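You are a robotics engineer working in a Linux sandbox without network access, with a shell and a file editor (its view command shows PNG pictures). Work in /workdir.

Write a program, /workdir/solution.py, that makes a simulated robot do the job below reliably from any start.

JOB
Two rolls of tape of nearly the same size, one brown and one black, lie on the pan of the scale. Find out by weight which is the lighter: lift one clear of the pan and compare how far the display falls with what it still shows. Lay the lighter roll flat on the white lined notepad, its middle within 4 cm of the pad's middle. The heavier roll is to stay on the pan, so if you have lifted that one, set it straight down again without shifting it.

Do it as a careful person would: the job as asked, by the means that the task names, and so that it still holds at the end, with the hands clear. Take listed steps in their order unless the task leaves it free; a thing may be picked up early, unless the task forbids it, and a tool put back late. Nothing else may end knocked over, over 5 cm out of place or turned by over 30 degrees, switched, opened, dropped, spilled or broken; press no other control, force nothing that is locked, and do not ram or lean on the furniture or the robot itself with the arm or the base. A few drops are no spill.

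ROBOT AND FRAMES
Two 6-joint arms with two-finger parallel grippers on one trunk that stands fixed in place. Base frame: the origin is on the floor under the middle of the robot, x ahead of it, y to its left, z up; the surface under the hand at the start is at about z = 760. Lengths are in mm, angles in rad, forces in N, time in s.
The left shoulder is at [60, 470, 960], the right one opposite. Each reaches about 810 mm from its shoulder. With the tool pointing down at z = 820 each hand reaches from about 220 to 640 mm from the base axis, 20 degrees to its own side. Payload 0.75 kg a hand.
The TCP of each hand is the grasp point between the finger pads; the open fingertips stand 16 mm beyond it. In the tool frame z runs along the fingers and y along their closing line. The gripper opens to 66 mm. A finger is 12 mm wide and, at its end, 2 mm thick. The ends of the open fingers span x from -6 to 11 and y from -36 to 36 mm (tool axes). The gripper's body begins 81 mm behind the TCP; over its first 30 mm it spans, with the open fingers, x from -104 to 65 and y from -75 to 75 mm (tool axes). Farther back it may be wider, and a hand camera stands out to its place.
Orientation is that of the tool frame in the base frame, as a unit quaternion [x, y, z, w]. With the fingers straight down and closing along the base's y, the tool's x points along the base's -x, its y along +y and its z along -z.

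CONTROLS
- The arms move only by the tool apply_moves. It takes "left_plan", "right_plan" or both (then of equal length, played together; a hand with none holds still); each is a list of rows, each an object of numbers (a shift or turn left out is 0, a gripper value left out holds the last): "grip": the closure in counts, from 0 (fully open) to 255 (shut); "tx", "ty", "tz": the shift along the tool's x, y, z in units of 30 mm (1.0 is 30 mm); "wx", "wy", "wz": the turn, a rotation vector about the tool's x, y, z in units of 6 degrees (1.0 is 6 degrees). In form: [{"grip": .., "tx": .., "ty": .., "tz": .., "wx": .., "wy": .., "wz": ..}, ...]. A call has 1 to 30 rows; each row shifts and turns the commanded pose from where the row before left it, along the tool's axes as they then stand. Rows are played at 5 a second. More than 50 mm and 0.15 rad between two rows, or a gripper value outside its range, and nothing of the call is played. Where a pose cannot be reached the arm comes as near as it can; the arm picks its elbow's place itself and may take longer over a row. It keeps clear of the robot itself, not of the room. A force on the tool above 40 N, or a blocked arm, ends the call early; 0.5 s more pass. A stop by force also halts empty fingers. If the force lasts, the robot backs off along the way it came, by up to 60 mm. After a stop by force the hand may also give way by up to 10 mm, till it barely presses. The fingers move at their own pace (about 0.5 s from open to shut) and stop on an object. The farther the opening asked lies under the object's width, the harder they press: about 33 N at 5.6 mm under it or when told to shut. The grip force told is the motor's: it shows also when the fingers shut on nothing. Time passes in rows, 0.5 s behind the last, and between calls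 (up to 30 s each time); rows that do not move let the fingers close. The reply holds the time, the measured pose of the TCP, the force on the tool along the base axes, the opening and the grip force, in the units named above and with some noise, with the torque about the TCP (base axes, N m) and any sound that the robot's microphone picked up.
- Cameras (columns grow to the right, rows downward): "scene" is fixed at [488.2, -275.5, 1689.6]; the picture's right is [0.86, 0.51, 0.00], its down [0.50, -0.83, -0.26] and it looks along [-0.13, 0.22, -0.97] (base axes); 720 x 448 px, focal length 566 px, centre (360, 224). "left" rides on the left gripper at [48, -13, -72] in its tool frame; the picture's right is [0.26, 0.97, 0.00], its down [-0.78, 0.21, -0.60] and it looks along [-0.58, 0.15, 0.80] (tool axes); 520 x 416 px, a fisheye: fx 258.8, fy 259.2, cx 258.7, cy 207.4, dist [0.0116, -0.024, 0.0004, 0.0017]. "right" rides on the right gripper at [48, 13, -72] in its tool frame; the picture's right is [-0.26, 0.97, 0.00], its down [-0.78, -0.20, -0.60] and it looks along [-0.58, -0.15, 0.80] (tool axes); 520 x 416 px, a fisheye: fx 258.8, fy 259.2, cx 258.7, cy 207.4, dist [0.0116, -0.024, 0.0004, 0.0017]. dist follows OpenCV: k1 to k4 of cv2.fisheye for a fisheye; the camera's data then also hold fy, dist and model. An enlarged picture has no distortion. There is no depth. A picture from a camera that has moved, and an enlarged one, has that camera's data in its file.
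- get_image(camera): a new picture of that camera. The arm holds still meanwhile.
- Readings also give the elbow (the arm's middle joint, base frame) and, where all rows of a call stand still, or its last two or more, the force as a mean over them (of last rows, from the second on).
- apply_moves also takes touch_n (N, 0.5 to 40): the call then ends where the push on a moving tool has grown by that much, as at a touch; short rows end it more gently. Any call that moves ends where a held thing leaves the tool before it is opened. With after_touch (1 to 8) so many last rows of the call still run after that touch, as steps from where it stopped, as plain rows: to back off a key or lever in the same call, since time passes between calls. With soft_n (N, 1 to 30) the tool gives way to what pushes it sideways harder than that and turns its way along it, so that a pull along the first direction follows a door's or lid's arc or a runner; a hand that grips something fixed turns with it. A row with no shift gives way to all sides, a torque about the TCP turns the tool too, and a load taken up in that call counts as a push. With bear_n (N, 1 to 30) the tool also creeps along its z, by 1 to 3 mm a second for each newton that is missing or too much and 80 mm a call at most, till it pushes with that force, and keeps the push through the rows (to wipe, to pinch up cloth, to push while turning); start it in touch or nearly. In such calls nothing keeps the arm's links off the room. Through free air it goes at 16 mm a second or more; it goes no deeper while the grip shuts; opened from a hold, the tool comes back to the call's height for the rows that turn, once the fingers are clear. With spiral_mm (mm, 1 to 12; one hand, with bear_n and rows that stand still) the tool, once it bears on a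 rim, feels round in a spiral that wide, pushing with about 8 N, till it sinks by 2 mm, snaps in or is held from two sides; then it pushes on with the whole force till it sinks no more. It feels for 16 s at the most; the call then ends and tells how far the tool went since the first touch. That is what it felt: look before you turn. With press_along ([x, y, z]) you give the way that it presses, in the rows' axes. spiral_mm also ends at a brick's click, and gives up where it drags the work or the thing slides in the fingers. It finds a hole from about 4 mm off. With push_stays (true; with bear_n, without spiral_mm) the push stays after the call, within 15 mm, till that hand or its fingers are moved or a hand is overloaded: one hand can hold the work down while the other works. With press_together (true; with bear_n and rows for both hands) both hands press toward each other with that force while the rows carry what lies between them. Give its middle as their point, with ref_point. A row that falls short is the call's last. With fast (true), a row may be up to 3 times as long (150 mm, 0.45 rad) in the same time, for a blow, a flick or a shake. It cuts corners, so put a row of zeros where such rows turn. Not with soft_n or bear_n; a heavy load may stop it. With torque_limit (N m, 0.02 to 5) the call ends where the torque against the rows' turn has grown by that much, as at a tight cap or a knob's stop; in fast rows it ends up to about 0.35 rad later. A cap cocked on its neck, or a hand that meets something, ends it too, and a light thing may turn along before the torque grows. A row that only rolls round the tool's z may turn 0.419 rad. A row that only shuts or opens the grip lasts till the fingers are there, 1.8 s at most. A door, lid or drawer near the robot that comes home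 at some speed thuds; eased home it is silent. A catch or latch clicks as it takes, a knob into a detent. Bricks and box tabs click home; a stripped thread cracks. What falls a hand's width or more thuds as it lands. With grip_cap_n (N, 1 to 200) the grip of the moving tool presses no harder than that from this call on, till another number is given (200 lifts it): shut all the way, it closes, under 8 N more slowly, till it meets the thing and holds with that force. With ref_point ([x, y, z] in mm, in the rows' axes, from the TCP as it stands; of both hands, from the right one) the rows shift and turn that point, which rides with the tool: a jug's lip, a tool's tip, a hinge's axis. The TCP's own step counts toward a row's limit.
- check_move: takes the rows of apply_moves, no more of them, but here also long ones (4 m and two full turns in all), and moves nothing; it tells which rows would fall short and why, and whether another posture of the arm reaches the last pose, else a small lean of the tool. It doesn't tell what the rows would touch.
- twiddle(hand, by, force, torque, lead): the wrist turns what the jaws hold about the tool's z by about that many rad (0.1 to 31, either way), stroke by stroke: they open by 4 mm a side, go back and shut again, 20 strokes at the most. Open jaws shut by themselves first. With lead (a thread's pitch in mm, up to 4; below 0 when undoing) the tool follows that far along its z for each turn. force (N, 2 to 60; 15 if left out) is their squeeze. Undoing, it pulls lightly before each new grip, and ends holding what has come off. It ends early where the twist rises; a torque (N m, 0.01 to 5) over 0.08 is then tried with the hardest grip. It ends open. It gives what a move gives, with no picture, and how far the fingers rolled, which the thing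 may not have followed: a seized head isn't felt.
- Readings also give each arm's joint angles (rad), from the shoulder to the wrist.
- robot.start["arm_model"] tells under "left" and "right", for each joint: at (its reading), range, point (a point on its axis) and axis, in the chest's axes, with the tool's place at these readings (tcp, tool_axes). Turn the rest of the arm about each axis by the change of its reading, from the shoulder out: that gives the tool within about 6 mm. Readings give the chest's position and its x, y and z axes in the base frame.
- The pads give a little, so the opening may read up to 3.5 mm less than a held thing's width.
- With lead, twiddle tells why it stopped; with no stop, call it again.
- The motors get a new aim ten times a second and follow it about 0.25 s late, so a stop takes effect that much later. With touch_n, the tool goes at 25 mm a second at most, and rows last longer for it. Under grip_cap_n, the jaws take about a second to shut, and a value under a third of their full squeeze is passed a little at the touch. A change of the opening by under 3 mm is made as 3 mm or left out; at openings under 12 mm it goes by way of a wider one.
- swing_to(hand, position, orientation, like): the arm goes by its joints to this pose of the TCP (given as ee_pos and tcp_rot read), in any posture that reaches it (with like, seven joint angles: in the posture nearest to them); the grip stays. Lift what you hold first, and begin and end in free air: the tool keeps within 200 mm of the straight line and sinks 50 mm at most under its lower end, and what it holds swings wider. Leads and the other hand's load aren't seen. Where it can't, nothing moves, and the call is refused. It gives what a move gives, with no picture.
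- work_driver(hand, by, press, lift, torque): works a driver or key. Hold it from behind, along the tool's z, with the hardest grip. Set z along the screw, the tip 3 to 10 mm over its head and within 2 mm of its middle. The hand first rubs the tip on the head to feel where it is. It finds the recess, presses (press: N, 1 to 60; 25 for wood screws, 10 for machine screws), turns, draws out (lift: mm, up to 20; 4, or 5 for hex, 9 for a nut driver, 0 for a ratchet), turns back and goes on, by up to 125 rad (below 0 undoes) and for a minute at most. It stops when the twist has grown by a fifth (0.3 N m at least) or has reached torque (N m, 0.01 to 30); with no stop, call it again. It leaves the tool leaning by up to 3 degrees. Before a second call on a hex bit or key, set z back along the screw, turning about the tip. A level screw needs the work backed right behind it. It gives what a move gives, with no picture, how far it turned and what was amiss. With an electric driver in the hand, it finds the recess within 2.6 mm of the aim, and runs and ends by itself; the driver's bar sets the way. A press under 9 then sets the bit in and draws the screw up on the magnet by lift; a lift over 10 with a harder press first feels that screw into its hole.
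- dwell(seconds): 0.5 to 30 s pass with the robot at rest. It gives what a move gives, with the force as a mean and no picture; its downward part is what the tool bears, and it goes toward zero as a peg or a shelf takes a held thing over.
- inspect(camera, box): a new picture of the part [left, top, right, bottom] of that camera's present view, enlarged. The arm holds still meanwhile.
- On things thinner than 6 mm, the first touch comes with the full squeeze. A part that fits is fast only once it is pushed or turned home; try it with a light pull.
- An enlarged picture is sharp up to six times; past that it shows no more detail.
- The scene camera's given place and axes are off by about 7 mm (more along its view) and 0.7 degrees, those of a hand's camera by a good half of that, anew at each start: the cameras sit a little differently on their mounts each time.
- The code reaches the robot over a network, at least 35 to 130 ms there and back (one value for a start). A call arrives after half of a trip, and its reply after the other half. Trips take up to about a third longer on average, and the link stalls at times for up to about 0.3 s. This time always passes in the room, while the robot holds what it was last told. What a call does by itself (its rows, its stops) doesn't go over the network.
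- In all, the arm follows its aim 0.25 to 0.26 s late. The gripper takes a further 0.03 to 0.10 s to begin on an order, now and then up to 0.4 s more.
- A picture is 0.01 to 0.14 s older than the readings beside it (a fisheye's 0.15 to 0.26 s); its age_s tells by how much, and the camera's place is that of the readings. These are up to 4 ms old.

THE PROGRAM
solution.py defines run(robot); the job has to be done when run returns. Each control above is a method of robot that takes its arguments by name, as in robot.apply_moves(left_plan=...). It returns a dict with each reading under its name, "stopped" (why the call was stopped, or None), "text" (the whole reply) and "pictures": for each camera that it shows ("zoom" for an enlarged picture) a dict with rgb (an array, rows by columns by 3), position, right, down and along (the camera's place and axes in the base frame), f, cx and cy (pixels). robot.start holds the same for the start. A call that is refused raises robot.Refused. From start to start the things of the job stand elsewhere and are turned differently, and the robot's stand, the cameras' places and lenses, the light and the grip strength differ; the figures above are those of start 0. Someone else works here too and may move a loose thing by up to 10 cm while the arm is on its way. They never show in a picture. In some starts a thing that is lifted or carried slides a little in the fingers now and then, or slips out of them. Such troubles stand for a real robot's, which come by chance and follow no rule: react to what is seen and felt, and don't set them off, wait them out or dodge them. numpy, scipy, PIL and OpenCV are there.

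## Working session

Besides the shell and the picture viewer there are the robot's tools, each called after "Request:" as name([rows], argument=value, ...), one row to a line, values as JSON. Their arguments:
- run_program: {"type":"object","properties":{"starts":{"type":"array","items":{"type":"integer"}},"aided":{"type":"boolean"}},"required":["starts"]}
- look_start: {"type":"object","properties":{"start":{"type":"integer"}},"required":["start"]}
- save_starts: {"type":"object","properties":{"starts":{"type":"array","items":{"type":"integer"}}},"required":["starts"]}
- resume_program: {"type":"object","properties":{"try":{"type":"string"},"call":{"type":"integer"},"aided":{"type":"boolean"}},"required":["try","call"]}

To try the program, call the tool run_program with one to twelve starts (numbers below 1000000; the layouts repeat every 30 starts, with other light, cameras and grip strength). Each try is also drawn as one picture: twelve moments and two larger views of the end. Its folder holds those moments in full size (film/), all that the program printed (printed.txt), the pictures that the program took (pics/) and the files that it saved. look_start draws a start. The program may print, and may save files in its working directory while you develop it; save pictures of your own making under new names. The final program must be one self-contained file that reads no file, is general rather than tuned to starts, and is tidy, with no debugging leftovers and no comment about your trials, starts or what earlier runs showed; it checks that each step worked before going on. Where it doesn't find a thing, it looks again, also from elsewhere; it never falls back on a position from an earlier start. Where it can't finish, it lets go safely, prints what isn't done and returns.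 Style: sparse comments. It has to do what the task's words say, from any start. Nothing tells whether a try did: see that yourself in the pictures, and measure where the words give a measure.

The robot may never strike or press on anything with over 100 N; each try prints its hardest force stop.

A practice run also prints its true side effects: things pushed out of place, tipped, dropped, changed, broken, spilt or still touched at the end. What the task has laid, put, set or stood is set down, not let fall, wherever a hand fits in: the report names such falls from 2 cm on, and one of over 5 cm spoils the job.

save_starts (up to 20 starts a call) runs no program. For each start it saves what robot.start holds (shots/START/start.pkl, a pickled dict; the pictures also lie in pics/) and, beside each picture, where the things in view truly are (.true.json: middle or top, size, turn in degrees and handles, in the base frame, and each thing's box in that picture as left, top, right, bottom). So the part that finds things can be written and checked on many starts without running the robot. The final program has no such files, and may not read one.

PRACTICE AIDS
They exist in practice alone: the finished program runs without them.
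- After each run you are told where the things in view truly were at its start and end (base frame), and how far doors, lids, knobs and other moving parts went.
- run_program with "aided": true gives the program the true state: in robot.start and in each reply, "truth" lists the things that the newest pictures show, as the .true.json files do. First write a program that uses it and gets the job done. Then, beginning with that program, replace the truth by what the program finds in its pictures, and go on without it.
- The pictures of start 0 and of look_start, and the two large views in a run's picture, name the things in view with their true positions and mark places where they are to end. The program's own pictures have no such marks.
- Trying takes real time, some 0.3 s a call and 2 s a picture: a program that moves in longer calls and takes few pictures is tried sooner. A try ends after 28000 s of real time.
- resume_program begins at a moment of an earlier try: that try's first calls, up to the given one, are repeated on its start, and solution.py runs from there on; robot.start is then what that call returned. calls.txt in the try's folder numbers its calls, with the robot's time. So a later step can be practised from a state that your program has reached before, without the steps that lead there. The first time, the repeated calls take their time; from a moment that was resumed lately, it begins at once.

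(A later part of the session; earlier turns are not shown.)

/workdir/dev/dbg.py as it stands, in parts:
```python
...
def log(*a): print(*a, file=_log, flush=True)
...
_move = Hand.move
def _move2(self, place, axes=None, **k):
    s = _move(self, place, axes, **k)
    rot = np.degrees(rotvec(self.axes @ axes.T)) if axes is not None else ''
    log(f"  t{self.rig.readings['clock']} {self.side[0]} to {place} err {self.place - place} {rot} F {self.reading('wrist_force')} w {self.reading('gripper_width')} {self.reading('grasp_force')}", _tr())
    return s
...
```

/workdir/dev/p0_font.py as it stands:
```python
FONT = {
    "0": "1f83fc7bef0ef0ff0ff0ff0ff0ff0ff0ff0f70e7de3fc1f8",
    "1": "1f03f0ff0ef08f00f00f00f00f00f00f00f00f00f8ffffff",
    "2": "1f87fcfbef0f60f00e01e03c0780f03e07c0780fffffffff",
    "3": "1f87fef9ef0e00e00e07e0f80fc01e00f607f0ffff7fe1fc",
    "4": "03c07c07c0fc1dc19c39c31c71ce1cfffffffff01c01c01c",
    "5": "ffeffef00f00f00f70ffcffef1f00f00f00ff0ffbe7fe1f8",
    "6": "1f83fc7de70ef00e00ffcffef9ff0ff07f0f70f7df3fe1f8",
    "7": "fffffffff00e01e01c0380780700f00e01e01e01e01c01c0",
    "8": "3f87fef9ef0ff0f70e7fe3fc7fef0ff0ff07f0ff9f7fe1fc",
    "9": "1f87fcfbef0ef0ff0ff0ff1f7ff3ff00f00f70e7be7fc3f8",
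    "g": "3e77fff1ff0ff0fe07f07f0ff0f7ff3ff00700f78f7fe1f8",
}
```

```bash
cd /workdir && cat dev/p5_plan.py dev/p6_job.py; cat dev/build.py dev/sum.py
```

```text
class Grip(namedtuple("Grip", "name side lean")):
    """A hold on a roll's wall, at its left (side 1) or right (side -1)."""

    def pose(self, roll, yaw):
        axes = tool_axes(yaw, self.lean)
        wall = roll + self.side * axes[:, 1] * (BORE + RADIUS[self.name]) / 2
        return wall - GRIP_DEPTH * UP, axes


def hand_points():
    """Points that span the fingers, the camera, the gripper's body and the wrist."""
    blocks = [((-6, 11), (-34, 34), (-40, -12)), ((-15, 20), (-50, 50), (-80, -45)),
              ((25, 65), (-35, 35), (-111, -66)), ((-35, 35), (-75, 75), (-111, -81)),
              ((-104, 0), (-45, 45), (-140, -81)), ((-50, 50), (-50, 50), (-240, -120))]
    return np.concatenate([np.stack(np.meshgrid(*(np.linspace(*span, 5) for span in block)), -1)
                           .reshape(-1, 3) for block in blocks])


class Planner:
    """Chooses grips and heights that one arm reaches clear of the scale and the other roll."""

    HAND = hand_points()
    RIM = np.array([58 * heading(a) - ROLL_HEIGHT * UP for a in np.arange(16) * np.pi / 8])

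    def __init__(self, chain, scale, other_roll):
        self.chain, self.other_roll = chain, other_roll
        self.boxes = np.concatenate([SCALE_BOXES + scale, [BASE_PLATE]])

    def clearance(self, points):
        outside = np.maximum(self.boxes[:, 0] - points[:, None], points[:, None] - self.boxes[:, 1])
        to_boxes = np.linalg.norm(np.maximum(outside, 0), axis=2) + np.minimum(outside.max(2), 0)
        offset = points - self.other_roll
        beside = np.linalg.norm(offset[:, :2], axis=1) - max(RADIUS.values())
        to_roll = np.hypot(np.maximum(beside, 0), np.maximum(offset[:, 2], 0))
        return min(to_boxes.min(), to_roll.min())

    def best_yaw(self, grip, roll):
        """The spare room in mm (under 0: out of reach or touching) and the yaw that gives it."""
        outward = bearing(roll - self.chain.shoulder)
        options = []
        for aside in np.radians(np.arange(-50, 51, 10)):
            place, axes = grip.pose(roll, outward + aside)
            hand = place + self.HAND @ axes.T
            room = min(self.clearance(hand + rise * UP) for rise in (0, 50, 110))
            reach = self.chain.spare_reach(place + 40 * UP, axes) - 8
            options.append((min(room, 1.5 * reach, 33) - 12 * aside ** 2, outward + aside))
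        return max(options)

    def best_grip(self, name, roll, goal):
        """The grip that can take the roll and best suits the goal too, with its merit."""
        options = []
        for side in (1, -1):
            for lean in np.radians(np.arange(18, 44, 5)):
                grip = Grip(name, side, lean)
                take, put = (self.best_yaw(grip, end)[0] for end in (roll, goal))
                merit = min(take, put) + 0.3 * max(take, put) - 12 * abs(lean - 0.4)
                options.append((merit + 20 * min(take - 5, 0), grip))
        return max(options)

    def nearest_spot(self, grip, goal):
        """The goal, or the place nearest to it where this grip can set the roll down."""
        shifts = [np.zeros(3)] + [r * heading(a) for r in (15, 35, 70, 110, 160)
                                  for a in np.arange(10) * np.pi / 5]
        for spot in goal + np.array(shifts):
            spare, yaw = self.best_yaw(grip, spot)
            if spare > 3 and self.clearance(spot + self.RIM) > 3:
                return spot, yaw
        raise Unfinished("the notepad is out of reach")

    def carry_height(self, grip, start, start_yaw, end, end_yaw):
        """The lowest height of the roll's top that clears all on the straight way."""
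        for z in np.arange(max(start[2], end[2]) + 30, 1020, 10):
            gaps = []
            for share in np.linspace(0, 1, 9):
                roll = np.append((start + share * (end - start))[:2], z)
                place, axes = grip.pose(roll, start_yaw + share * (end_yaw - start_yaw))
                gaps.append(self.clearance(np.r_[place + self.HAND @ axes.T, roll + self.RIM]))
            if min(gaps) > 22:
                break
        return z
class Job:
    def __init__(self, robot):
        self.rig = Rig(robot)
        self.right, self.left = Hand(self.rig, "right"), Hand(self.rig, "left")
        self.rolls, self.pad, self.scale = {}, None, None
        self.in_scene, self.scene_error = {}, np.zeros(3)
        self.hold, self.display_box = None, None

    # Looking

    def views(self, near):
        """Pictures from one place after another, each with the hand that took it, if any."""
        yield self.rig.view("scene"), None
        self.park()
        yield self.rig.view("scene"), None
        spots = [np.array([450.0, y, 0]) for y in (-300, 0, -520, 200)]
        for spot in spots if near is None else [near] + spots:
            for hand in sorted((self.left, self.right), key=lambda h: apart(h.chain.shoulder, spot)):
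                if apart(hand.chain.shoulder, spot) < 720:
                    hand.look_at(spot)
                    yield hand.view(), hand
                    hand.park()

    def search(self, name, finder, near):
        for view, hand in self.views(near):
            found = finder(view)
            if found:
                self.in_scene[name] = not hand
                return hand.level_by(found) if hand else found.place
        raise Unfinished(f"the {name} was not found")

    def search_roll(self, name, floors=(PAN_Z, PAD_Z - 4)):
        def finder(view):
            fits = [find_roll(view, name, floor) for floor in floors]
            return max((f for f in fits if f and f.support > 0.6), key=lambda f: f.support, default=None)

        self.rolls[name] = self.search(f"{name} roll", finder, self.rolls.get(name))

    def search_pad(self, roll=None):
        self.pad = self.search("notepad", lambda view: find_pad(view, self.pad, 160, roll), self.pad)

    def survey(self):
        for name in RADIUS:
            self.search_roll(name, [PAN_Z])
        self.scale = np.mean(list(self.rolls.values()), axis=0) * (1, 1, 0)
        self.search_pad()

    # Weighing

    def watch_display(self, attempt):
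        display = self.scale + DISPLAY
        place = np.array([270, max(display[1] + 340, 40), 1220]) + attempt * np.array([-15, 35, 30])
        self.left.travel(place, tool_axes(bearing(display - place) - 0.2, np.radians(40)))
        view = self.left.view()
        spot = glow_spot(view, display, 110)
        spot = view.project(display) if spot is None else spot
        self.display_box = [int(c) for c in (*(spot - 43), *(spot + 43))]

    def grams(self):
        """What the display shows once it is steady."""
        for attempt in range(4):
            if attempt or not self.display_box:
                self.watch_display(attempt)
            last = None
            for _ in range(4):
                self.rig.call("dwell", seconds=0.5)
                shown = read_grams(self.rig.zoom("left", self.display_box), self.scale + DISPLAY)
                if shown is not None and shown == last:
                    return shown
                last = shown
        raise Unfinished("the display could not be read")

    def weigh(self):
        """Lift a roll and return the lighter one's name; the heavier is set down again."""
        name = min(RADIUS, key=lambda name: apart(self.rolls[name], self.pad))
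        for _ in range(TRIES):
            total = self.grams()
            if not self.pick(name, [self.right]):
                continue
            rest = self.grams()
            self.right.move(self.right.place + 10 * UP, step=8)
            clear = self.grams() == rest and self.holding()
            fall = total - rest
            if clear and 0.25 * total < fall < 0.75 * total and fall != rest:
                print(f"The {name} roll weighs {fall} g and the {OTHER[name]} roll {rest} g.")
                if fall < rest:
                    return name
                self.put_back()
                return OTHER[name]
            self.put_back()
        raise Unfinished("the rolls could not be weighed")

    # Handling

    def park(self):
        for hand in (self.left, self.right):
            if not self.hold or hand is not self.hold.hand:
                hand.park()
        self.display_box = None

    def planner(self, hand, name):
        return Planner(hand.chain, self.scale, self.rolls[OTHER[name]])

    def goal(self):
        return np.append(self.pad[:2], PAD_Z + ROLL_HEIGHT)

    def holding(self):
        return self.hold is not None and 12 < self.hold.hand.reading("gripper_width") < 30

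    def approach(self, hand, grip):
        """Bring the open fingers over the roll's wall; return their yaw, or None to start anew."""
        name, planned = grip.name, self.rolls[grip.name]
        yaw = self.planner(hand, name).best_yaw(grip, planned)[1]
        for rise, back in ((120, 50), (55, 0), (55, 0)):
            last = self.rolls[name]
            place, axes = grip.pose(last, yaw)
            hand.travel(place + rise * UP - back * heading(yaw), axes, GRIP_OPENING)
            view = hand.view()
            seen = find_roll(view, name, last[2] - ROLL_HEIGHT, last)
            if not seen:
                hand.travel(hand.place + 60 * UP - 60 * heading(yaw), axes)
                self.search_roll(name)
                return None
            other = self.rolls[OTHER[name]]
            beside = back and find_roll(view, OTHER[name], PAN_Z, other)
            self.rolls[name] = hand.level_by(seen)
            if beside and apart(beside.place, other) > 45:
                self.rolls[OTHER[name]] = beside.place
                return None
            if apart(self.rolls[name], planned) > 45:
                return None
            if not back and apart(self.rolls[name], last) < 10:
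                return yaw
        return None

    def pick(self, name, hands):
        """Take the roll by its wall and lift it clear; False if that failed."""
        expected, from_scene = self.rolls[name], self.in_scene.pop(f"{name} roll", False)
        (_, grip), hand = max(((self.planner(hand, name).best_grip(name, expected, self.goal()), hand)
                               for hand in hands), key=lambda option: option[0])
        for idle in set(hands) - {hand}:
            idle.park()
        yaw = self.approach(hand, grip)
        if yaw is None:
            return False
        if from_scene:
            self.scene_error = (self.rolls[name] - expected) * (1, 1, 0)
        place, axes = grip.pose(self.rolls[name], yaw)
        if hand.move(place, axes, touch_n=12) and hand.place[2] > place[2] + 42:
            hand.move(place, axes, touch_n=15)
        if np.linalg.norm(hand.place - place) > 12:
            hand.move(hand.place + 60 * UP)
            return False
        hand.set_opening(0)
        self.hold = Hold(hand, grip, yaw, hand.place)
        if self.holding():
            hand.move(self.hold.place + 30 * UP, axes, step=8)
        if not self.holding():
            self.let_go()
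        return self.holding()

    def let_go(self):
        hand, self.hold = self.hold.hand, None
        hand.set_opening(GRIP_OPENING)
        hand.move(hand.place + 75 * UP)

    def set_down(self, place, axes):
        """Lower the roll till it bears, the tool at about `place`; False if it was lost."""
        hand = self.hold.hand
        if self.holding():
            hand.move(place + 22 * UP, axes, step=12)
        if self.holding():
            hand.sink(place[2] - 30)
        kept = self.holding()
        self.let_go()
        return kept

    def put_back(self):
        self.set_down(self.hold.place, tool_axes(self.hold.yaw, self.hold.grip.lean))

    def carry(self):
        """Take the held roll to the notepad and set it down; False if it was lost."""
        hand, grip, start_yaw, _ = self.hold
        planner = self.planner(hand, grip.name)
        goal = self.goal() + self.scene_error * self.in_scene["notepad"]
        spot, yaw = planner.nearest_spot(grip, goal)
        z = planner.carry_height(grip, self.rolls[grip.name], start_yaw, spot, yaw) - GRIP_DEPTH
        place, axes = grip.pose(spot, yaw)
        if hand.place[2] < z - 5:
            hand.move(np.append(hand.place[:2], z), step=12)
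        above = hand.within_reach(np.append(place[:2], hand.place[2]), axes)
        for _ in range(3):
            if self.holding() and apart(hand.place, above) > 12:
                hand.move(above, axes, step=16)
        self.rolls[grip.name] = spot
        return self.set_down(place, axes)

    def deliver(self, name):
        for _ in range(TRIES + 3):
            if not self.hold and not self.pick(name, [self.right, self.left]):
                continue
            self.park()
            seen = find_pad(self.rig.view("scene"), self.pad, 160, self.rolls[name])
            if seen:
                self.pad, self.in_scene["notepad"] = seen.place, True
            laid = self.carry()
            self.park()
            self.search_roll(name)
            self.search_pad(self.rolls[name])
            miss = apart(self.rolls[name], self.pad)
            if laid and miss < 25:
                print(f"The {name} roll lies {miss:.0f} mm from the notepad's middle.")
                return
        raise Unfinished(f"the {name} roll is not in the middle of the notepad")


def run(robot):
    job = Job(robot)
    try:
        job.survey()
        job.deliver(job.weigh())
    except (Unfinished, robot.Refused) as trouble:
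        print(f"Not done: {trouble}.")
        if job.hold:
            job.put_back()
    job.park()
import sys,re
d='/workdir/dev/'
parts=['p0_head','p1_vision','p2_pad','p3_display','p4_arm','p5_plan','p6_job']
def source(extra=()):
    s='\n\n\n'.join(open(d+p+'.py').read().strip('\n') for p in parts+list(extra))+'\n'
    return s.replace('@FONT@',open(d+'p0_font.py').read().strip('\n'))
if __name__=='__main__':
    open('/workdir/solution.py','w').write(source(sys.argv[1:]))
    compile(source(sys.argv[1:]),'s','exec')
import sys,glob,re,numpy as np
for d in sorted(glob.glob(f'/workdir/runs/{sys.argv[1]}_start*'),key=lambda d:int(d.split('start')[1])):
    L=open(d+'/log.txt').read().split('\n')
    F=[np.linalg.norm(eval(m)) for l in L for m in re.findall(r'F (\[[^\]]*\])',l)]
    lg=[re.findall(r'bro(\[[^\]]*\]\d+)',l) for l in L if l.startswith('let_go')]
    w=[re.findall(r' w (\S+) (\S+)',L[i-1]) for i,l in enumerate(L) if l.startswith('pick -> True')]
    print(d.split('/')[-1],'maxF',round(max(F)),'picks',sum(l.startswith('pick [') for l in L),'w',w,'let_go',lg,'none',sum(l.endswith('None') and 'find_pad' in l for l in L))
    for l in L:
        if 'MOVED' in l or '!!' in l or 'read_grams fixed  None' in l or 'hand brown None' in l: print('     ',l[:260])
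```

```bash
cd /workdir && sed -i 's/def _move2(self, place, axes=None, \*\*k):/def _move2(self, place, axes=None, *a, **k):/; s/s = _move(self, place, axes, \*\*k)/s = _move(self, place, axes, *a, **k)/' dev/dbg.py && python3 dev/build.py dbg && cat dev/p1_vision.py dev/p2_pad.py dev/p3_display.py
```

```text
class View:
    """A picture with its camera; `marks` holds log brightness and warmth of colour."""

    def __init__(self, picture):
        self.data = picture
        self.position = np.array(picture["position"], float)
        self.axes = Rotation.from_matrix(
            np.array([picture[k] for k in ("right", "down", "along")]).T).as_matrix()
        self.fisheye = picture.get("model") == "fisheye"
        rgb = picture["rgb"].astype(np.float32)
        grey = rgb.mean(2)
        unclipped = rgb.max(2) < 250
        white = rgb[unclipped & (grey >= np.percentile(grey[unclipped], 75))].mean(0)
        self.white = np.percentile(grey, 90)
        self.rgb = rgb * (white.mean() / white)
        warmth = 3 * (self.rgb[..., 0] - self.rgb[..., 2]) / (self.rgb.sum(2) + 60)
        self.marks = cv2.GaussianBlur(np.dstack([np.log(grey + 20), warmth]), (0, 0), 0.7)

    def project(self, points):
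        x, y, z = np.moveaxis((points - self.position) @ self.axes, -1, 0)
        if self.fisheye:
            r = np.hypot(x, y) + 1e-9
            t = np.arctan2(r, z)
            gain = t * np.polyval([*self.data["dist"][::-1], 1], t * t) / r
            gain = np.where(t < 1.0, gain, 1e3)
        else:
            gain = 1 / np.maximum(z, 1e-3)
        return np.stack([self.data["cx"] + self.data["f"] * x * gain,
                         self.data["cy"] + self.data.get("fy", self.data["f"]) * y * gain], -1)

    def ray(self, pixel):
        xy = (np.asarray(pixel) - (self.data["cx"], self.data["cy"])) / self.data["f"]
        if self.fisheye:
            t = np.linspace(0, 1.3, 200)
            bent = t * np.polyval([*self.data["dist"][::-1], 1], t * t)
            xy = unit(xy) * np.tan(np.interp(np.linalg.norm(xy), bent, t))
        return self.axes @ unit(np.append(xy, 1))

    def inside(self, pixels):
        return ((pixels > 1) & (pixels < np.array(self.rgb.shape[1::-1]) - 2)).all(-1)

    @staticmethod
    def sample(image, pixels):
        grid = np.clip(pixels, -1, 5000).astype(np.float32)
        return cv2.remap(image, grid, None, cv2.INTER_LINEAR, borderMode=cv2.BORDER_REPLICATE)


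def fit_outline(view, outline, place, axes, spans, give):
    """Fit a thing's edges to the picture and return a Sighting.

    outline(place, axes) gives points, their tangents, the way inward and the change of
    the marks to expect that way. `spans` are the search widths in mm, wide to narrow;
    `give` is how far the height and the tilt may be expected to be off.
    """
    height, upright = place[2], axes[:, 2]
    for span in spans:
        points, tangents, inward, expected = outline(place, axes)
        pixels = view.project(points)
        normals = unit(view.project(points + tangents) - pixels)[:, ::-1] * (1, -1)
        normals *= np.sign(((view.project(points + inward) - pixels) * normals).sum(1))[:, None]
        per_mm = view.data["f"] / np.linalg.norm(place - view.position)
        reach = max(span * per_mm, 2.0)
        steps = np.linspace(-reach, reach, 41)
        line = pixels[:, None] + steps[:, None] * normals[:, None]
        across = max(1.0, 0.7 * per_mm) * normals[:, None]
        change = view.sample(view.marks, line + across) - view.sample(view.marks, line - across)
        answer = (change * expected[:, None]).sum(2)
        peak = (answer == maximum_filter(answer, (1, 5))) & (np.abs(steps) < reach)
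        answer = np.where(peak, np.clip(answer, 0, None), 0)
        best = (np.sqrt(answer) * np.exp(-0.5 * (steps / reach) ** 2)).argmax(1)
        strength = np.minimum(answer[np.arange(len(best)), best] / 0.12, 1) * view.inside(pixels)
        found = steps[best]

        def moved(delta):
            return place + delta[:3] + (points - place) @ turn(delta[3:]).T

        slopes = np.stack([((view.project(moved(d)) - pixels) * normals).sum(1) / d.sum()
                           for d in np.diag([0.1] * 3 + [1e-3] * 3)], 1)
        slopes = np.clip(slopes, -1e3, 1e3)
        firmness = np.array([1 / 60, 1 / 60, 1 / give[0], 1 / give[1], 1 / give[1], 3])
        offset = np.r_[0, 0, height - place[2], np.cross(axes[:, 2], upright)[:2], 0]
        delta = np.zeros(6)
        for width in np.geomspace(reach, max(0.8, reach / 5), 6):
            weights = strength / (1 + ((found - slopes @ delta) / width) ** 2) ** 2 / width ** 2 / 6
            delta = np.linalg.solve(slopes.T * weights @ slopes + np.diag(firmness ** 2),
                                    slopes.T * weights @ found + firmness ** 2 * offset)
        place, axes = place + delta[:3], turn(delta[3:]) @ axes
    close = np.abs(found - slopes @ delta) < max(1.0, 1.2 * per_mm)
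    return Sighting(place, axes, float((strength * close).mean()))


def roll_outline(name, eye):
    radius = RADIUS[name]
    body = (0, 1) if name == "brown" else (-1, 0)

    def outline(place, axes):
        up = axes[:, 2]
        above = (eye - place) @ up
        aside = eye - place - above * up
        front, reach = unit(aside), np.linalg.norm(aside)
        left = np.cross(up, front)
        angle = np.arange(48)[:, None] * np.pi / 24
        out = np.cos(angle) * front + np.sin(angle) * left
        along = np.cross(up, out)
        near = np.cos(angle[:, 0]) * reach > radius
        every = np.ones_like(near)
        depth = ROLL_HEIGHT / max(above, 1)
        floor_behind = np.linalg.norm(BORE * out + (BORE * out - aside) * depth, axis=1) < BORE
        foot_seen = np.linalg.norm(BORE * out + aside * depth, axis=1) < (BORE - 2) * (1 + depth)
        circles = [(radius, 0, ~near, body), (radius, ROLL_HEIGHT, near, body),
                   (CORE, 0, every, (1, -1) if name == "brown" else (1, 0)),
                   (BORE, 0, floor_behind, (0, -1)), (BORE, 0, ~floor_behind, (-1, 0)),
                   (BORE, ROLL_HEIGHT, foot_seen, (0, -1))]
        parts = [(place + r * out[k] - drop * up, along[k], -out[k], np.tile(e, (k.sum(), 1)))
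                 for r, drop, k, e in circles]
        if reach > 1.5 * radius:
            drops = np.linspace(6, ROLL_HEIGHT - 6, 5)[:, None]
            for side in (-1, 1):
                limb = radius / reach * front + side * np.sqrt(1 - (radius / reach) ** 2) * left
                parts.append((place + radius * limb - drops * up,
                              *(np.tile(v, (5, 1)) for v in (up, -limb, body))))
        return [np.concatenate(column) for column in zip(*parts)]

    return outline


def tape_colour(view, name):
    """How much each pixel looks like that tape, from 0 to 1."""
    red, green, blue = np.moveaxis(cv2.blur(view.rgb, (3, 3)), -1, 0)
    if name == "black":
        dark = np.clip((0.62 - green / view.white) / 0.15, 0, 1)
        return dark * np.clip((0.4 - np.abs(view.marks[..., 1])) / 0.2, 0, 1)
    hue = (green - blue) / np.maximum(red - blue, 1)
    orange = np.clip((0.3 - np.abs(hue - 0.5)) / 0.1, 0, 1)
    return orange * np.clip((view.marks[..., 1] - 0.15) / 0.35, 0, 1)


def grid_peaks(score, count):
    rows, columns = np.nonzero((score == maximum_filter(score, 5)) & (score > 0))
    order = np.argsort(-score[rows, columns])[:count]
    return zip(rows[order], columns[order])


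def search_grid(near, within, z, pitch):
    limits = BENCH if near is None else [(c - within, c + within) for c in near[:2]]
    x, y = np.meshgrid(*(np.arange(a, b, pitch) for a, b in limits))
    return np.dstack([x, y, np.full_like(x, z)])


def roll_verdict(view, name, sighting, colour):
    """The sighting if its top has the tape's colour and its edges are there, else None."""
    ring = np.array([heading(a) for a in np.arange(32) * np.pi / 16]) @ sighting.axes.T
    pixels = view.project(sighting.place + ring * (CORE + RADIUS[name]) / 2)
    share = (view.sample(colour, pixels[None])[0] * view.inside(pixels)).mean()
    return sighting if share > 0.3 and sighting.support > 0.4 else None


def find_roll(view, name, floor, near=None, within=140):
    """Look for a roll lying flat on a surface at height `floor`."""
    colour = tape_colour(view, name).astype(np.float32)
    grid = search_grid(near, within, floor + ROLL_HEIGHT, 5.0)
    centres = grid.reshape(-1, 1, 3)
    out = np.array([heading(a) for a in np.arange(20) * np.pi / 10])
    radius = RADIUS[name]
    near_side = ((view.position - centres) * out).sum(2) > radius

    def look(image, r, drop=0.0):
        pixels = view.project(centres + r * out - np.multiply.outer(drop, UP))
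        return view.sample(image, pixels), view.inside(pixels)

    top, seen = look(colour, (CORE + radius) / 2)
    face = look(view.marks, (CORE + radius) / 2)[0]
    around = look(view.marks, radius + 8, near_side * ROLL_HEIGHT)[0]
    hole = look(view.marks, BORE - 4)[0]
    outer = (face - around)[..., 1] if name == "brown" else (around - face)[..., 0]
    inner = np.abs(hole - face).sum(2) if name == "brown" else (hole - face).sum(2)
    score = (seen * (0.3 + top) * np.clip(outer / 0.4, 0, 1)).mean(1) \
        * (seen * (0.3 + top) * np.clip(inner / 0.4, 0, 1)).mean(1)
    give = (25, 0.09) if view.fisheye else (8, 0.012)
    outline = roll_outline(name, view.position)
    fits = [fit_outline(view, outline, grid[k], np.eye(3), (12, 9, 6, 4, 3, 2, 2), give)
            for k in grid_peaks(score.reshape(grid.shape[:2]), 5)]
    fits = [f for f in fits if roll_verdict(view, name, f, colour)]
    return max(fits, key=lambda f: f.support, default=None)


def pad_border(per_side):
    """Points on the pad's four sides in its own plane, and the way inward at each."""
    spread = np.linspace(-0.92, 0.92, per_side)[:, None]
    points, inward = [], []
    for out in np.array([[1, 0], [0, 1], [-1, 0], [0, -1]]):
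        points.append((out + spread * out[::-1]) * PAD_HALF)
        inward.append(np.tile(-out, (per_side, 1)))
    return np.concatenate(points), np.concatenate(inward)


def in_sight(view, points, roll):
    """Which of the points are not hidden by a roll at that place."""
    if roll is None:
        return np.ones(points.shape[:-1], bool)
    gaps = []
    for z in roll[2] - np.linspace(0, ROLL_HEIGHT, 4):
        passing = points + (view.position - points) * (z - points[..., 2:]) / (view.position[2] - PAD_Z)
        gaps.append(np.linalg.norm((passing - roll)[..., :2], axis=-1))
    return np.min(gaps, axis=0) > max(RADIUS.values()) + 2


def pad_outline(view, roll):
    def outline(place, axes):
        points, inward = (v @ axes[:, :2].T for v in pad_border(24))
        expected = np.outer(in_sight(view, place + points, roll), (4, 0))
        return place + points, np.cross(axes[:, 2], inward), inward, expected

    return outline


def pad_verdict(view, sighting, roll):
    """The share of the pad's free edges that show, or 0 if its face is not white."""
    place, flat = sighting.place, sighting.axes[:, :2].T
    free = in_sight(view, place + pad_border(24)[0] @ flat, roll).mean()
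    face = np.dstack(np.meshgrid(*(np.linspace(-0.88, 0.88, 16) * h for h in PAD_HALF)))
    face = place + face @ flat
    pixels = view.project(face[in_sight(view, face, roll)][None])
    if free < 0.4 or pixels.size < 20:
        return 0.0
    light, warmth = np.moveaxis(view.sample(view.marks, pixels), -1, 0)
    white = max(np.percentile(light, 85), np.log(0.85 * view.white + 20))
    paper = (light > white - 0.25) & (np.abs(warmth) < 0.25) & view.inside(pixels)
    return sighting.support / free if paper.mean() > 0.5 else 0.0


def find_pad(view, near=None, within=140, roll=None):
    """Look for a white rectangle of the pad's size; `roll` may hide a part of it."""
    pitch, margin = 3.0, 32
    grid = search_grid(near, within + pitch * margin, PAD_Z, pitch)
    pixels = view.project(grid)
    light = cv2.GaussianBlur(view.sample(view.marks, pixels)[..., 0], (0, 0), 0.7)
    bright = view.inside(pixels) * np.clip((light - np.log(view.white + 20) + 0.35) / 0.15, 0, 1)
    bright, hidden = bright.astype(np.float32), ~in_sight(view, grid, roll)
    points, inward = pad_border(16)
    yaws = np.arange(0, np.pi, np.pi / 45)

    def shifted(image, by):
        return cv2.warpAffine(image, np.c_[np.eye(2), -by], image.shape[::-1],
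                              borderMode=cv2.BORDER_REPLICATE)

    def side_score(side, way):
        edge = np.clip((shifted(light, way) - shifted(light, -way)) / 0.04, 0, 1) * shifted(bright, way)
        edge[hidden] = 0.5
        kernel = np.zeros((2 * margin + 1,) * 2, np.float32)
        np.add.at(kernel, tuple(np.round(side[:, ::-1] + margin).astype(int).T), 1 / 16)
        return np.sqrt(np.abs(cv2.filter2D(edge, -1, kernel, borderType=cv2.BORDER_CONSTANT)) + 0.05)

    flats = [turn(UP * yaw)[:2, :2].T for yaw in yaws]
    scores = np.array([sum(map(side_score, np.split(points @ flat / pitch, 4), 1.3 * inward[::16] @ flat))
                       for flat in flats])
    give = (20, 0.06) if view.fisheye else (8, 0.012)
    fits = [fit_outline(view, pad_outline(view, roll), grid[k],
                        turn(UP * yaws[scores[:, k[0], k[1]].argmax()]), (10, 7, 5, 3, 3), give)
            for k in grid_peaks(scores.max(0), 8)]
    fits = [f._replace(support=pad_verdict(view, f, roll)) for f in fits
            if near is None or apart(f.place, near) < within]
    least = 0.85 if view.fisheye else 0.7
    return max((f for f in fits if f.support > least), key=lambda f: f.support, default=None)


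def glow_spot(view, near, within):
    """The pixel of the display's green glow, within so many pixels of `near`, or None."""
    red, green, blue = np.moveaxis(view.rgb, -1, 0)
    size = 9 * view.data["f"] / np.linalg.norm(near - view.position)
    glow = np.clip(green - np.maximum(red, blue) - 3, 0, 25) / 25
    dark = cv2.GaussianBlur((green < 0.45 * view.white).astype(np.float32), (0, 0), 2 * size)
    score = cv2.GaussianBlur(glow, (0, 0), size) * (dark > 0.3)
    pixels = np.dstack(np.indices(score.shape)[::-1])
    score *= np.linalg.norm(pixels - view.project(near), axis=2) < within
    if score.max() < 0.08:
        return None
    peak = pixels[score == score.max()][0]
    blob = (score > 0.5 * score.max()) & (np.linalg.norm(pixels - peak, axis=2) < 6 * size)
    return pixels[blob].mean(0)


def glyphs(view, near):
    """The display's lit characters from left to right, as pixel lists in an upright view."""
    spot = glow_spot(view, near, np.inf)
    if spot is None:
        return []
    middle = view.position + view.ray(spot) * np.linalg.norm(near - view.position)
    y, z = np.meshgrid(np.arange(65, -65, -0.2), np.arange(24, -24, -0.2))
    red, green, blue = np.moveaxis(
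        view.sample(view.rgb, view.project(middle + np.dstack([0 * y, y, z]))), -1, 0)
    lit = green > 0.65 * np.percentile(green[60:-60, 170:-170], 97)
    glow = green - np.maximum(red, blue) > 5
    count, labels = cv2.connectedComponents(lit.astype(np.uint8), connectivity=4)
    found = []
    for label in range(1, count):
        blob = (labels == label).astype(np.uint8)
        if blob.sum() < 500 or glow[cv2.dilate(blob, np.ones((15, 15))) > lit].mean() < 0.6:
            continue
        points = np.argwhere(blob)[:, ::-1].astype(float)
        width, height = np.ptp(points, axis=0) + 1
        joined = max(1, round(width / height / 0.72))
        part = (points[:, 0] - points[:, 0].min()) * joined // width
        found += [points[part == k] for k in range(joined)]
    return sorted(found, key=lambda points: points[:, 0].mean())


def stencil(points):
    """A character stretched to fill a cell of 12 by 16."""
    low, high = np.percentile(points, (0.2, 99.8), axis=0)
    return np.histogram2d(*((points - low) / (high - low)).T[::-1], (16, 12), [(0, 1)] * 2)[0]


def signature(cell):
    cell = cv2.GaussianBlur(cell.astype(np.float32), (0, 0), 0.6, borderType=cv2.BORDER_CONSTANT)
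    return unit(cell.ravel() - cell.mean())


def read_grams(view, near):
    """The number on the display, or None unless it reads clearly as digits and a "g"."""
    found = glyphs(view, near)
    if not 2 <= len(found) <= 5:
        return None
    known = np.array([signature(np.unpackbits(np.frombuffer(bytes.fromhex(bits), np.uint8))
                                .reshape(16, 12)) for bits in FONT.values()])
    slants = np.linspace(-0.15, 0.15, 5)
    matches = max((np.array([known @ signature(stencil(points @ [[1, a], [b, 1]])) for points in found])
                   for a in slants for b in slants), key=lambda m: m.max(1).sum())
    text = "".join(list(FONT)[k] for k in matches.argmax(1))
    second, best = np.sort(matches, axis=1)[:, -2:].T
    clear = best.min() > 0.8 and (best - second).min() > 0.04
    return int(text[:-1]) if clear and text[:-1].isdigit() and text[-1] == "g" else None
```

Request:
run_program(starts=[17], aided=true)

```text
start 17: the program ran to its end; ended at 61 s after 49 calls; force stops 0; side effects: none; picture: runs/010_start17/film.png
truly, at the start (base frame, mm): brown parcel tape middle [540.0, -123.0, 889.0], turned -90.0 degrees; dispatch pad middle [410.0, 87.0, 764.0], turned -90.0 degrees; amber parcel tape middle [368.0, 329.0, 782.0], turned -90.0 degrees; shipping label middle [555.0, 115.0, 761.0], its own corners [[514.0, 52.0, 761.0], [590.0, 48.0, 761.0], [596.0, 178.0, 761.0], [520.0, 182.0, 761.0]], 100% lying open; mat grip pack middle [513.0, 301.0, 776.0], turned -93.0 degrees; yellow parcel tape middle [386.0, 434.0, 784.0], turned -90.0 degrees; mat grip pack middle [511.0, 346.0, 776.0], turned -93.0 degrees; black divider board middle [522.0, 397.0, 835.0], turned -112.0 degrees
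truly, at the end (base frame, mm): brown parcel tape middle [415.0, 75.0, 792.0], turned -69.0 degrees; dispatch pad middle [410.0, 87.0, 764.0], turned -90.0 degrees; black divider board middle [522.0, 397.0, 835.0], turned -112.0 degrees; amber parcel tape middle [368.0, 329.0, 782.0], turned -90.0 degrees; parcel scale tare button middle [396.0, -263.0, 824.0], slid to -0.0 (shut 0.0, open 2.0); mat grip pack middle [521.0, 390.0, 776.0], turned -93.0 degrees; duct tape middle [540.0, -283.0, 889.0], turned -90.0 degrees; mat grip pack middle [511.0, 346.0, 776.0], turned -93.0 degrees; black grip box middle [547.0, 367.0, 797.0], turned -93.0 degrees; mat grip pack middle [519.0, 345.0, 768.0], turned -93.0 degrees
truly, parts that move: parcel scale tare button slides from 0 (shut) to 2 (open) mm: -0 at the start, -0 to -0 on the way, -0 at the end; top drawer unit drawer slides from 0 (shut) to 455 (open) mm: 0 at the start, 0 to 0 on the way, 0 at the end
The brown roll weighs 200 g and the black roll 240 g.
The brown roll lies 14 mm from the notepad's middle.
```

```bash
cd /workdir && cut -c1-230 runs/010_start17/log.txt
```

```text
survey [] 
search_roll ['brown'] 
  find_roll fixed brown (array([ 542.4, -125.4,  915.2]), 0.87, array([-0.1, -0.1]))
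search_roll ['black'] 
  find_roll fixed black (array([ 543.3, -284.6,  912.9]), 0.99, array([-0.1, -0.1]))
search_pad [] 
  find_pad fixed  (array([409.6,  84.6, 763.7]), np.float64(1.0), array([-0.1, -0.1]))
weigh [] 
grams [] 
watch_display [0] 
  t5.2 l to [ 270.  135. 1220.] err [-3.1  3.6  3.3] [-0.4 -0.1  0.1] F [3.7, -11.0, 8.9] w 66.0 0.0 bro[540, -123, 889]0 dis[410, 87, 764]0
  read_grams fixed  440
  read_grams fixed  440
grams -> 440
pick ['brown'] bro[540, -123, 889]0 dis[410, 87, 764]0
approach [] bro[540, -123, 889]0 dis[410, 87, 764]0
  t13.5 r to [ 474.9 -116.9 1019.2] err [ 0.  -1.9 -9.9] [-1.7  0.3 -0.1] F [-12.6, -13.1, -5.7] w 50.2 0.0 bro[540, -123, 889]0 duc[540, -283, 889]0 dis[410, 87, 764]0
  find_roll hand brown (array([ 546.1, -116.9,  912.2]), 0.88, array([1.9, 0.2]))
  find_roll hand black (array([ 545.2, -277.1,  907.3]), 0.51, array([1.7, 0.4]))
  t15.3 r to [519.6 -82.5 951.4] err [ 0.9  1.1 -5.9] [-0.6 -0.1 -0.1] F [-16.6, -12.1, -1.6] w 50.2 0.0 bro[602, -133, 889]0 duc[540, -283, 889]0 dis[410, 87, 764]0
  find_roll hand brown (array([ 605.1, -132.9,  912.1]), 0.6, array([0.4, 0.2]))
pick -> False
grams [] bro[602, -133, 889]0 duc[540, -283, 889]0 dis[410, 87, 764]0
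  read_grams fixed  440
  read_grams fixed  440
grams -> 440
pick ['brown'] bro[602, -133, 889]0 duc[540, -283, 889]0 dis[410, 87, 764]0
approach [] bro[602, -133, 889]0 duc[540, -283, 889]0 dis[410, 87, 764]0
  t20.1 r to [ 538.  -143.8 1016.7] err [-1.   2.1 -1.7] [-0.1  0.3  0.5] F [-0.9, 0.1, -7.8] w 50.2 0.1 bro[602, -133, 889]0 duc[540, -283, 889]0 dis[410, 87, 764]0
  find_roll hand brown (array([ 610.1, -135.2,  917.4]), 0.8, array([ 0.1, -0.3]))
  find_roll hand black None
  t21.8 r to [ 573.3 -106.8  956. ] err [ 1.5 -1.8 -2.7] [-0.3 -0.1  0.1] F [-21.2, -15.1, -4.5] w 50.2 0.1 bro[602, -133, 889]0 duc[540, -283, 889]0 dis[410, 87, 764]0
  find_roll hand brown (array([ 611. , -131.4,  910.9]), 0.86, array([-0.2, -0. ]))
approach -> 0.9026715262690781
  t25.3 r to [ 574.8 -102.7  894.8] err [ 0.9 -0.8 -1.9] [-0.3  0.3 -0.1] F [5.4, 3.0, 6.7] w 50.2 0.0 bro[602, -133, 889]0 duc[540, -283, 889]0 dis[410, 87, 764]0
   opening 0 18.8 [ 575.4 -102.8  892.1] bro[606, -135, 889]0 duc[540, -283, 889]0 dis[410, 87, 764]0
  t28.0 r to [ 575.4 -102.8  922.1] err [-0.6 -0.7 -8.3] [-0.4  0.7 -0.1] F [-1.6, -1.6, -10.9] w 16.8 32.1 bro[608, -133, 911]5 duc[540, -283, 889]0 dis[410, 87, 764]0
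pick -> True
grams [] bro[608, -133, 911]5 duc[540, -283, 889]0 dis[410, 87, 764]0
  read_grams fixed  240
  read_grams fixed  240
grams -> 240
  t31.8 r to [ 575.3 -102.7  926.2] err [0.3 0.3 0.8]  F [3.8, 1.5, -8.5] w 16.8 31.8 bro[609, -132, 924]6 duc[540, -283, 889]0 dis[410, 87, 764]0
grams [] bro[609, -132, 924]6 duc[540, -283, 889]0 dis[410, 87, 764]0
  read_grams fixed  240
  read_grams fixed  240
grams -> 240
weigh -> brown
deliver ['brown'] bro[609, -132, 925]6 duc[540, -283, 889]0 dis[410, 87, 764]0
  t38.2 l to [ 280.1  559.9 1069.9] err [-1.3  1.4 -5.7] [-1.3 -0.  -0.6] F [0.3, -1.0, 6.0] w 66.0 0.0 bro[609, -132, 927]6 duc[540, -283, 889]0 dis[410, 87, 764]0
  find_pad fixed  (array([409.6,  84.6, 763.8]), np.float64(1.0), array([-0.1, -0.1]))
carry [] bro[609, -132, 927]6 duc[540, -283, 889]0 dis[410, 87, 764]0
  t43.4 r to [366.1 100.6 930.4] err [ 0.5 -2.3 -7.8] [-0.6  0.4 -0.2] F [-14.7, -28.5, -6.7] w 16.8 32.0 bro[408, 77, 920]6 duc[540, -283, 889]0 dis[410, 87, 764]0
set_down [] bro[408, 77, 920]6 duc[540, -283, 889]0 dis[410, 87, 764]0
  t46.0 r to [366.9 102.  822. ] err [ 0.2 -2.6 -5.5] [-0.4  0.3 -0.4] F [3.8, 5.8, 4.2] w 16.8 32.2 bro[407, 79, 814]7 duc[540, -283, 889]0 dis[410, 87, 764]0
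   step gap [  2.7  -6.  -12.6] F [2.8, 5.1, 3.2] bro[407, 79, 810]7 duc[540, -283, 889]0 dis[410, 87, 764]0
   step gap [  2.1  -6.5 -13.1] F [4.4, 5.3, 4.1] bro[407, 78, 806]7 duc[540, -283, 889]0 dis[410, 87, 764]0
   step gap [  1.6  -7.4 -14.4] F [-1.6, -1.8, 3.1] bro[406, 78, 800]6 duc[540, -283, 889]0 dis[410, 87, 764]0
   step gap [  1.8  -6.9 -13.1] F [-2.2, -4.2, 3.5] bro[407, 78, 798]7 duc[540, -283, 889]0 dis[410, 87, 764]0
   step gap [ 2.5 -5.6 -8.6] F [3.0, 4.9, 6.4] bro[407, 80, 798]7 duc[540, -283, 889]0 dis[410, 87, 764]0
   step gap [  2.5  -5.5 -14.4] F [-1.0, -1.8, 3.4] bro[407, 80, 798]7 duc[540, -283, 889]0 dis[410, 87, 764]0
let_go [] bro[407, 80, 798]7 duc[540, -283, 889]0 dis[410, 87, 764]0
   opening 50.0 49.8 [365.  100.  799.4] bro[415, 75, 792]0 duc[540, -283, 889]0 dis[410, 87, 764]0
  t53.4 r to [365.  100.  874.4] err [ 0.5  0.  -2. ]  F [-1.5, -1.8, -7.5] w 49.8 0.1 bro[415, 75, 792]0 duc[540, -283, 889]0 dis[410, 87, 764]0
set_down -> True
carry -> True
  t55.4 r to [ 353.1   76.8 1000. ] err [-1.9 -0.   1.1]  F [0.7, -1.5, -9.1] w 49.8 0.1 bro[415, 75, 792]0 duc[540, -283, 889]0 dis[410, 87, 764]0
  t60.6 r to [ 279.9 -560.1 1069.9] err [-0.5  6.5  9. ] [-0.3 -2.1  0.7] F [-6.4, 3.7, -8.8] w 49.8 0.2 bro[415, 75, 792]0 duc[540, -283, 889]0 dis[410, 87, 764]0
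search_roll ['brown'] bro[415, 75, 792]0 duc[540, -283, 889]0 dis[410, 87, 764]0
  find_roll fixed brown None
  find_roll fixed brown (array([414.7,  71.4, 813.8]), 0.88, array([-0.1, -0. ]))
search_pad [] bro[415, 75, 792]0 duc[540, -283, 889]0 dis[410, 87, 764]0
  find_pad fixed  (array([409.9,  84.4, 764.1]), np.float64(0.95), array([-0. , -0.1]))
```

View /workdir/runs/010_start17/film.png

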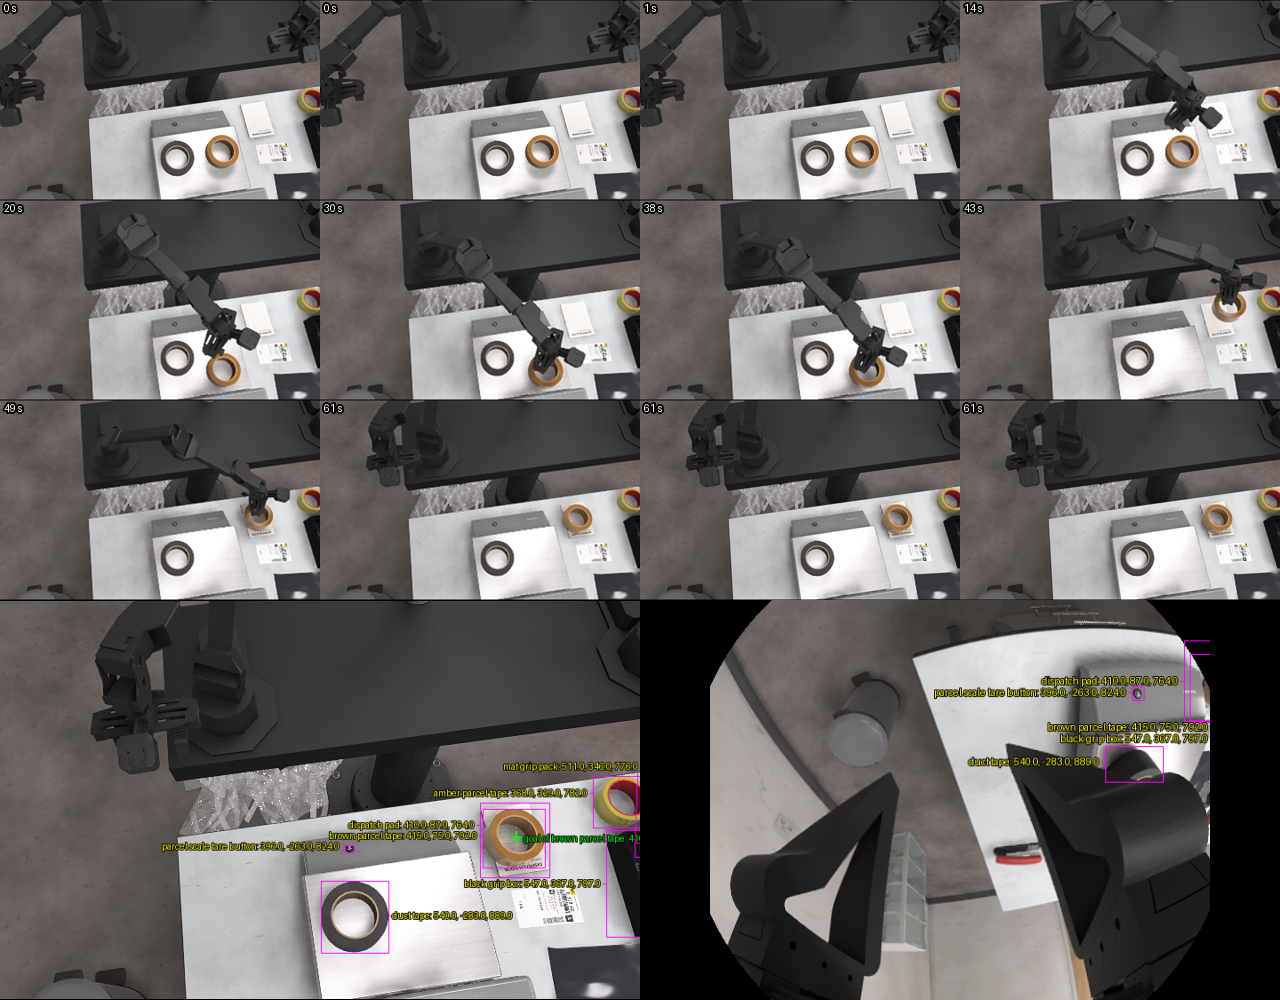

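```bash
cd /workdir && cat > dev/sum.py <<'E'
import sys,glob,re,numpy as np
for d in sorted(glob.glob(f'/workdir/runs/{sys.argv[1]}_start*'),key=lambda d:int(d.split('start')[1])):
    L=open(d+'/log.txt').read().split('\n')
    F=[np.linalg.norm(eval(m)) for l in L for m in re.findall(r'F (\[[^\]]*\])',l)]
    lg=[re.findall(r'bro(\[[^\]]*\]\d+)',l) for l in L if l.startswith('let_go')]
    w=[re.findall(r' w (\S+) (\S+)',L[i-1]) for i,l in enumerate(L) if l.startswith('pick -> True')]
    print(d.split('/')[-1],'maxF',round(max(F)),'picks',sum(l.startswith('pick [') for l in L),'w',w,'let_go',lg,'none',sum(l.endswith('None') and 'find_pad' in l for l in L))
    last=None
    for l in L:
        m=re.findall(r'bro(\[[^\]]*\])',l); ww=re.findall(r' w (\S+)',l)
        if m:
            p=np.array(eval(m[0]))
            if last is not None and ww and float(ww[0])>40 and np.linalg.norm(p-last)>10: print('      brown moved',last,p)
            last=p
        if 'MOVED' in l or '!!' in l or 'read_grams fixed  None' in l or 'hand brown None' in l: print('     ',l[:260])
E
```

```text
(no output)
```

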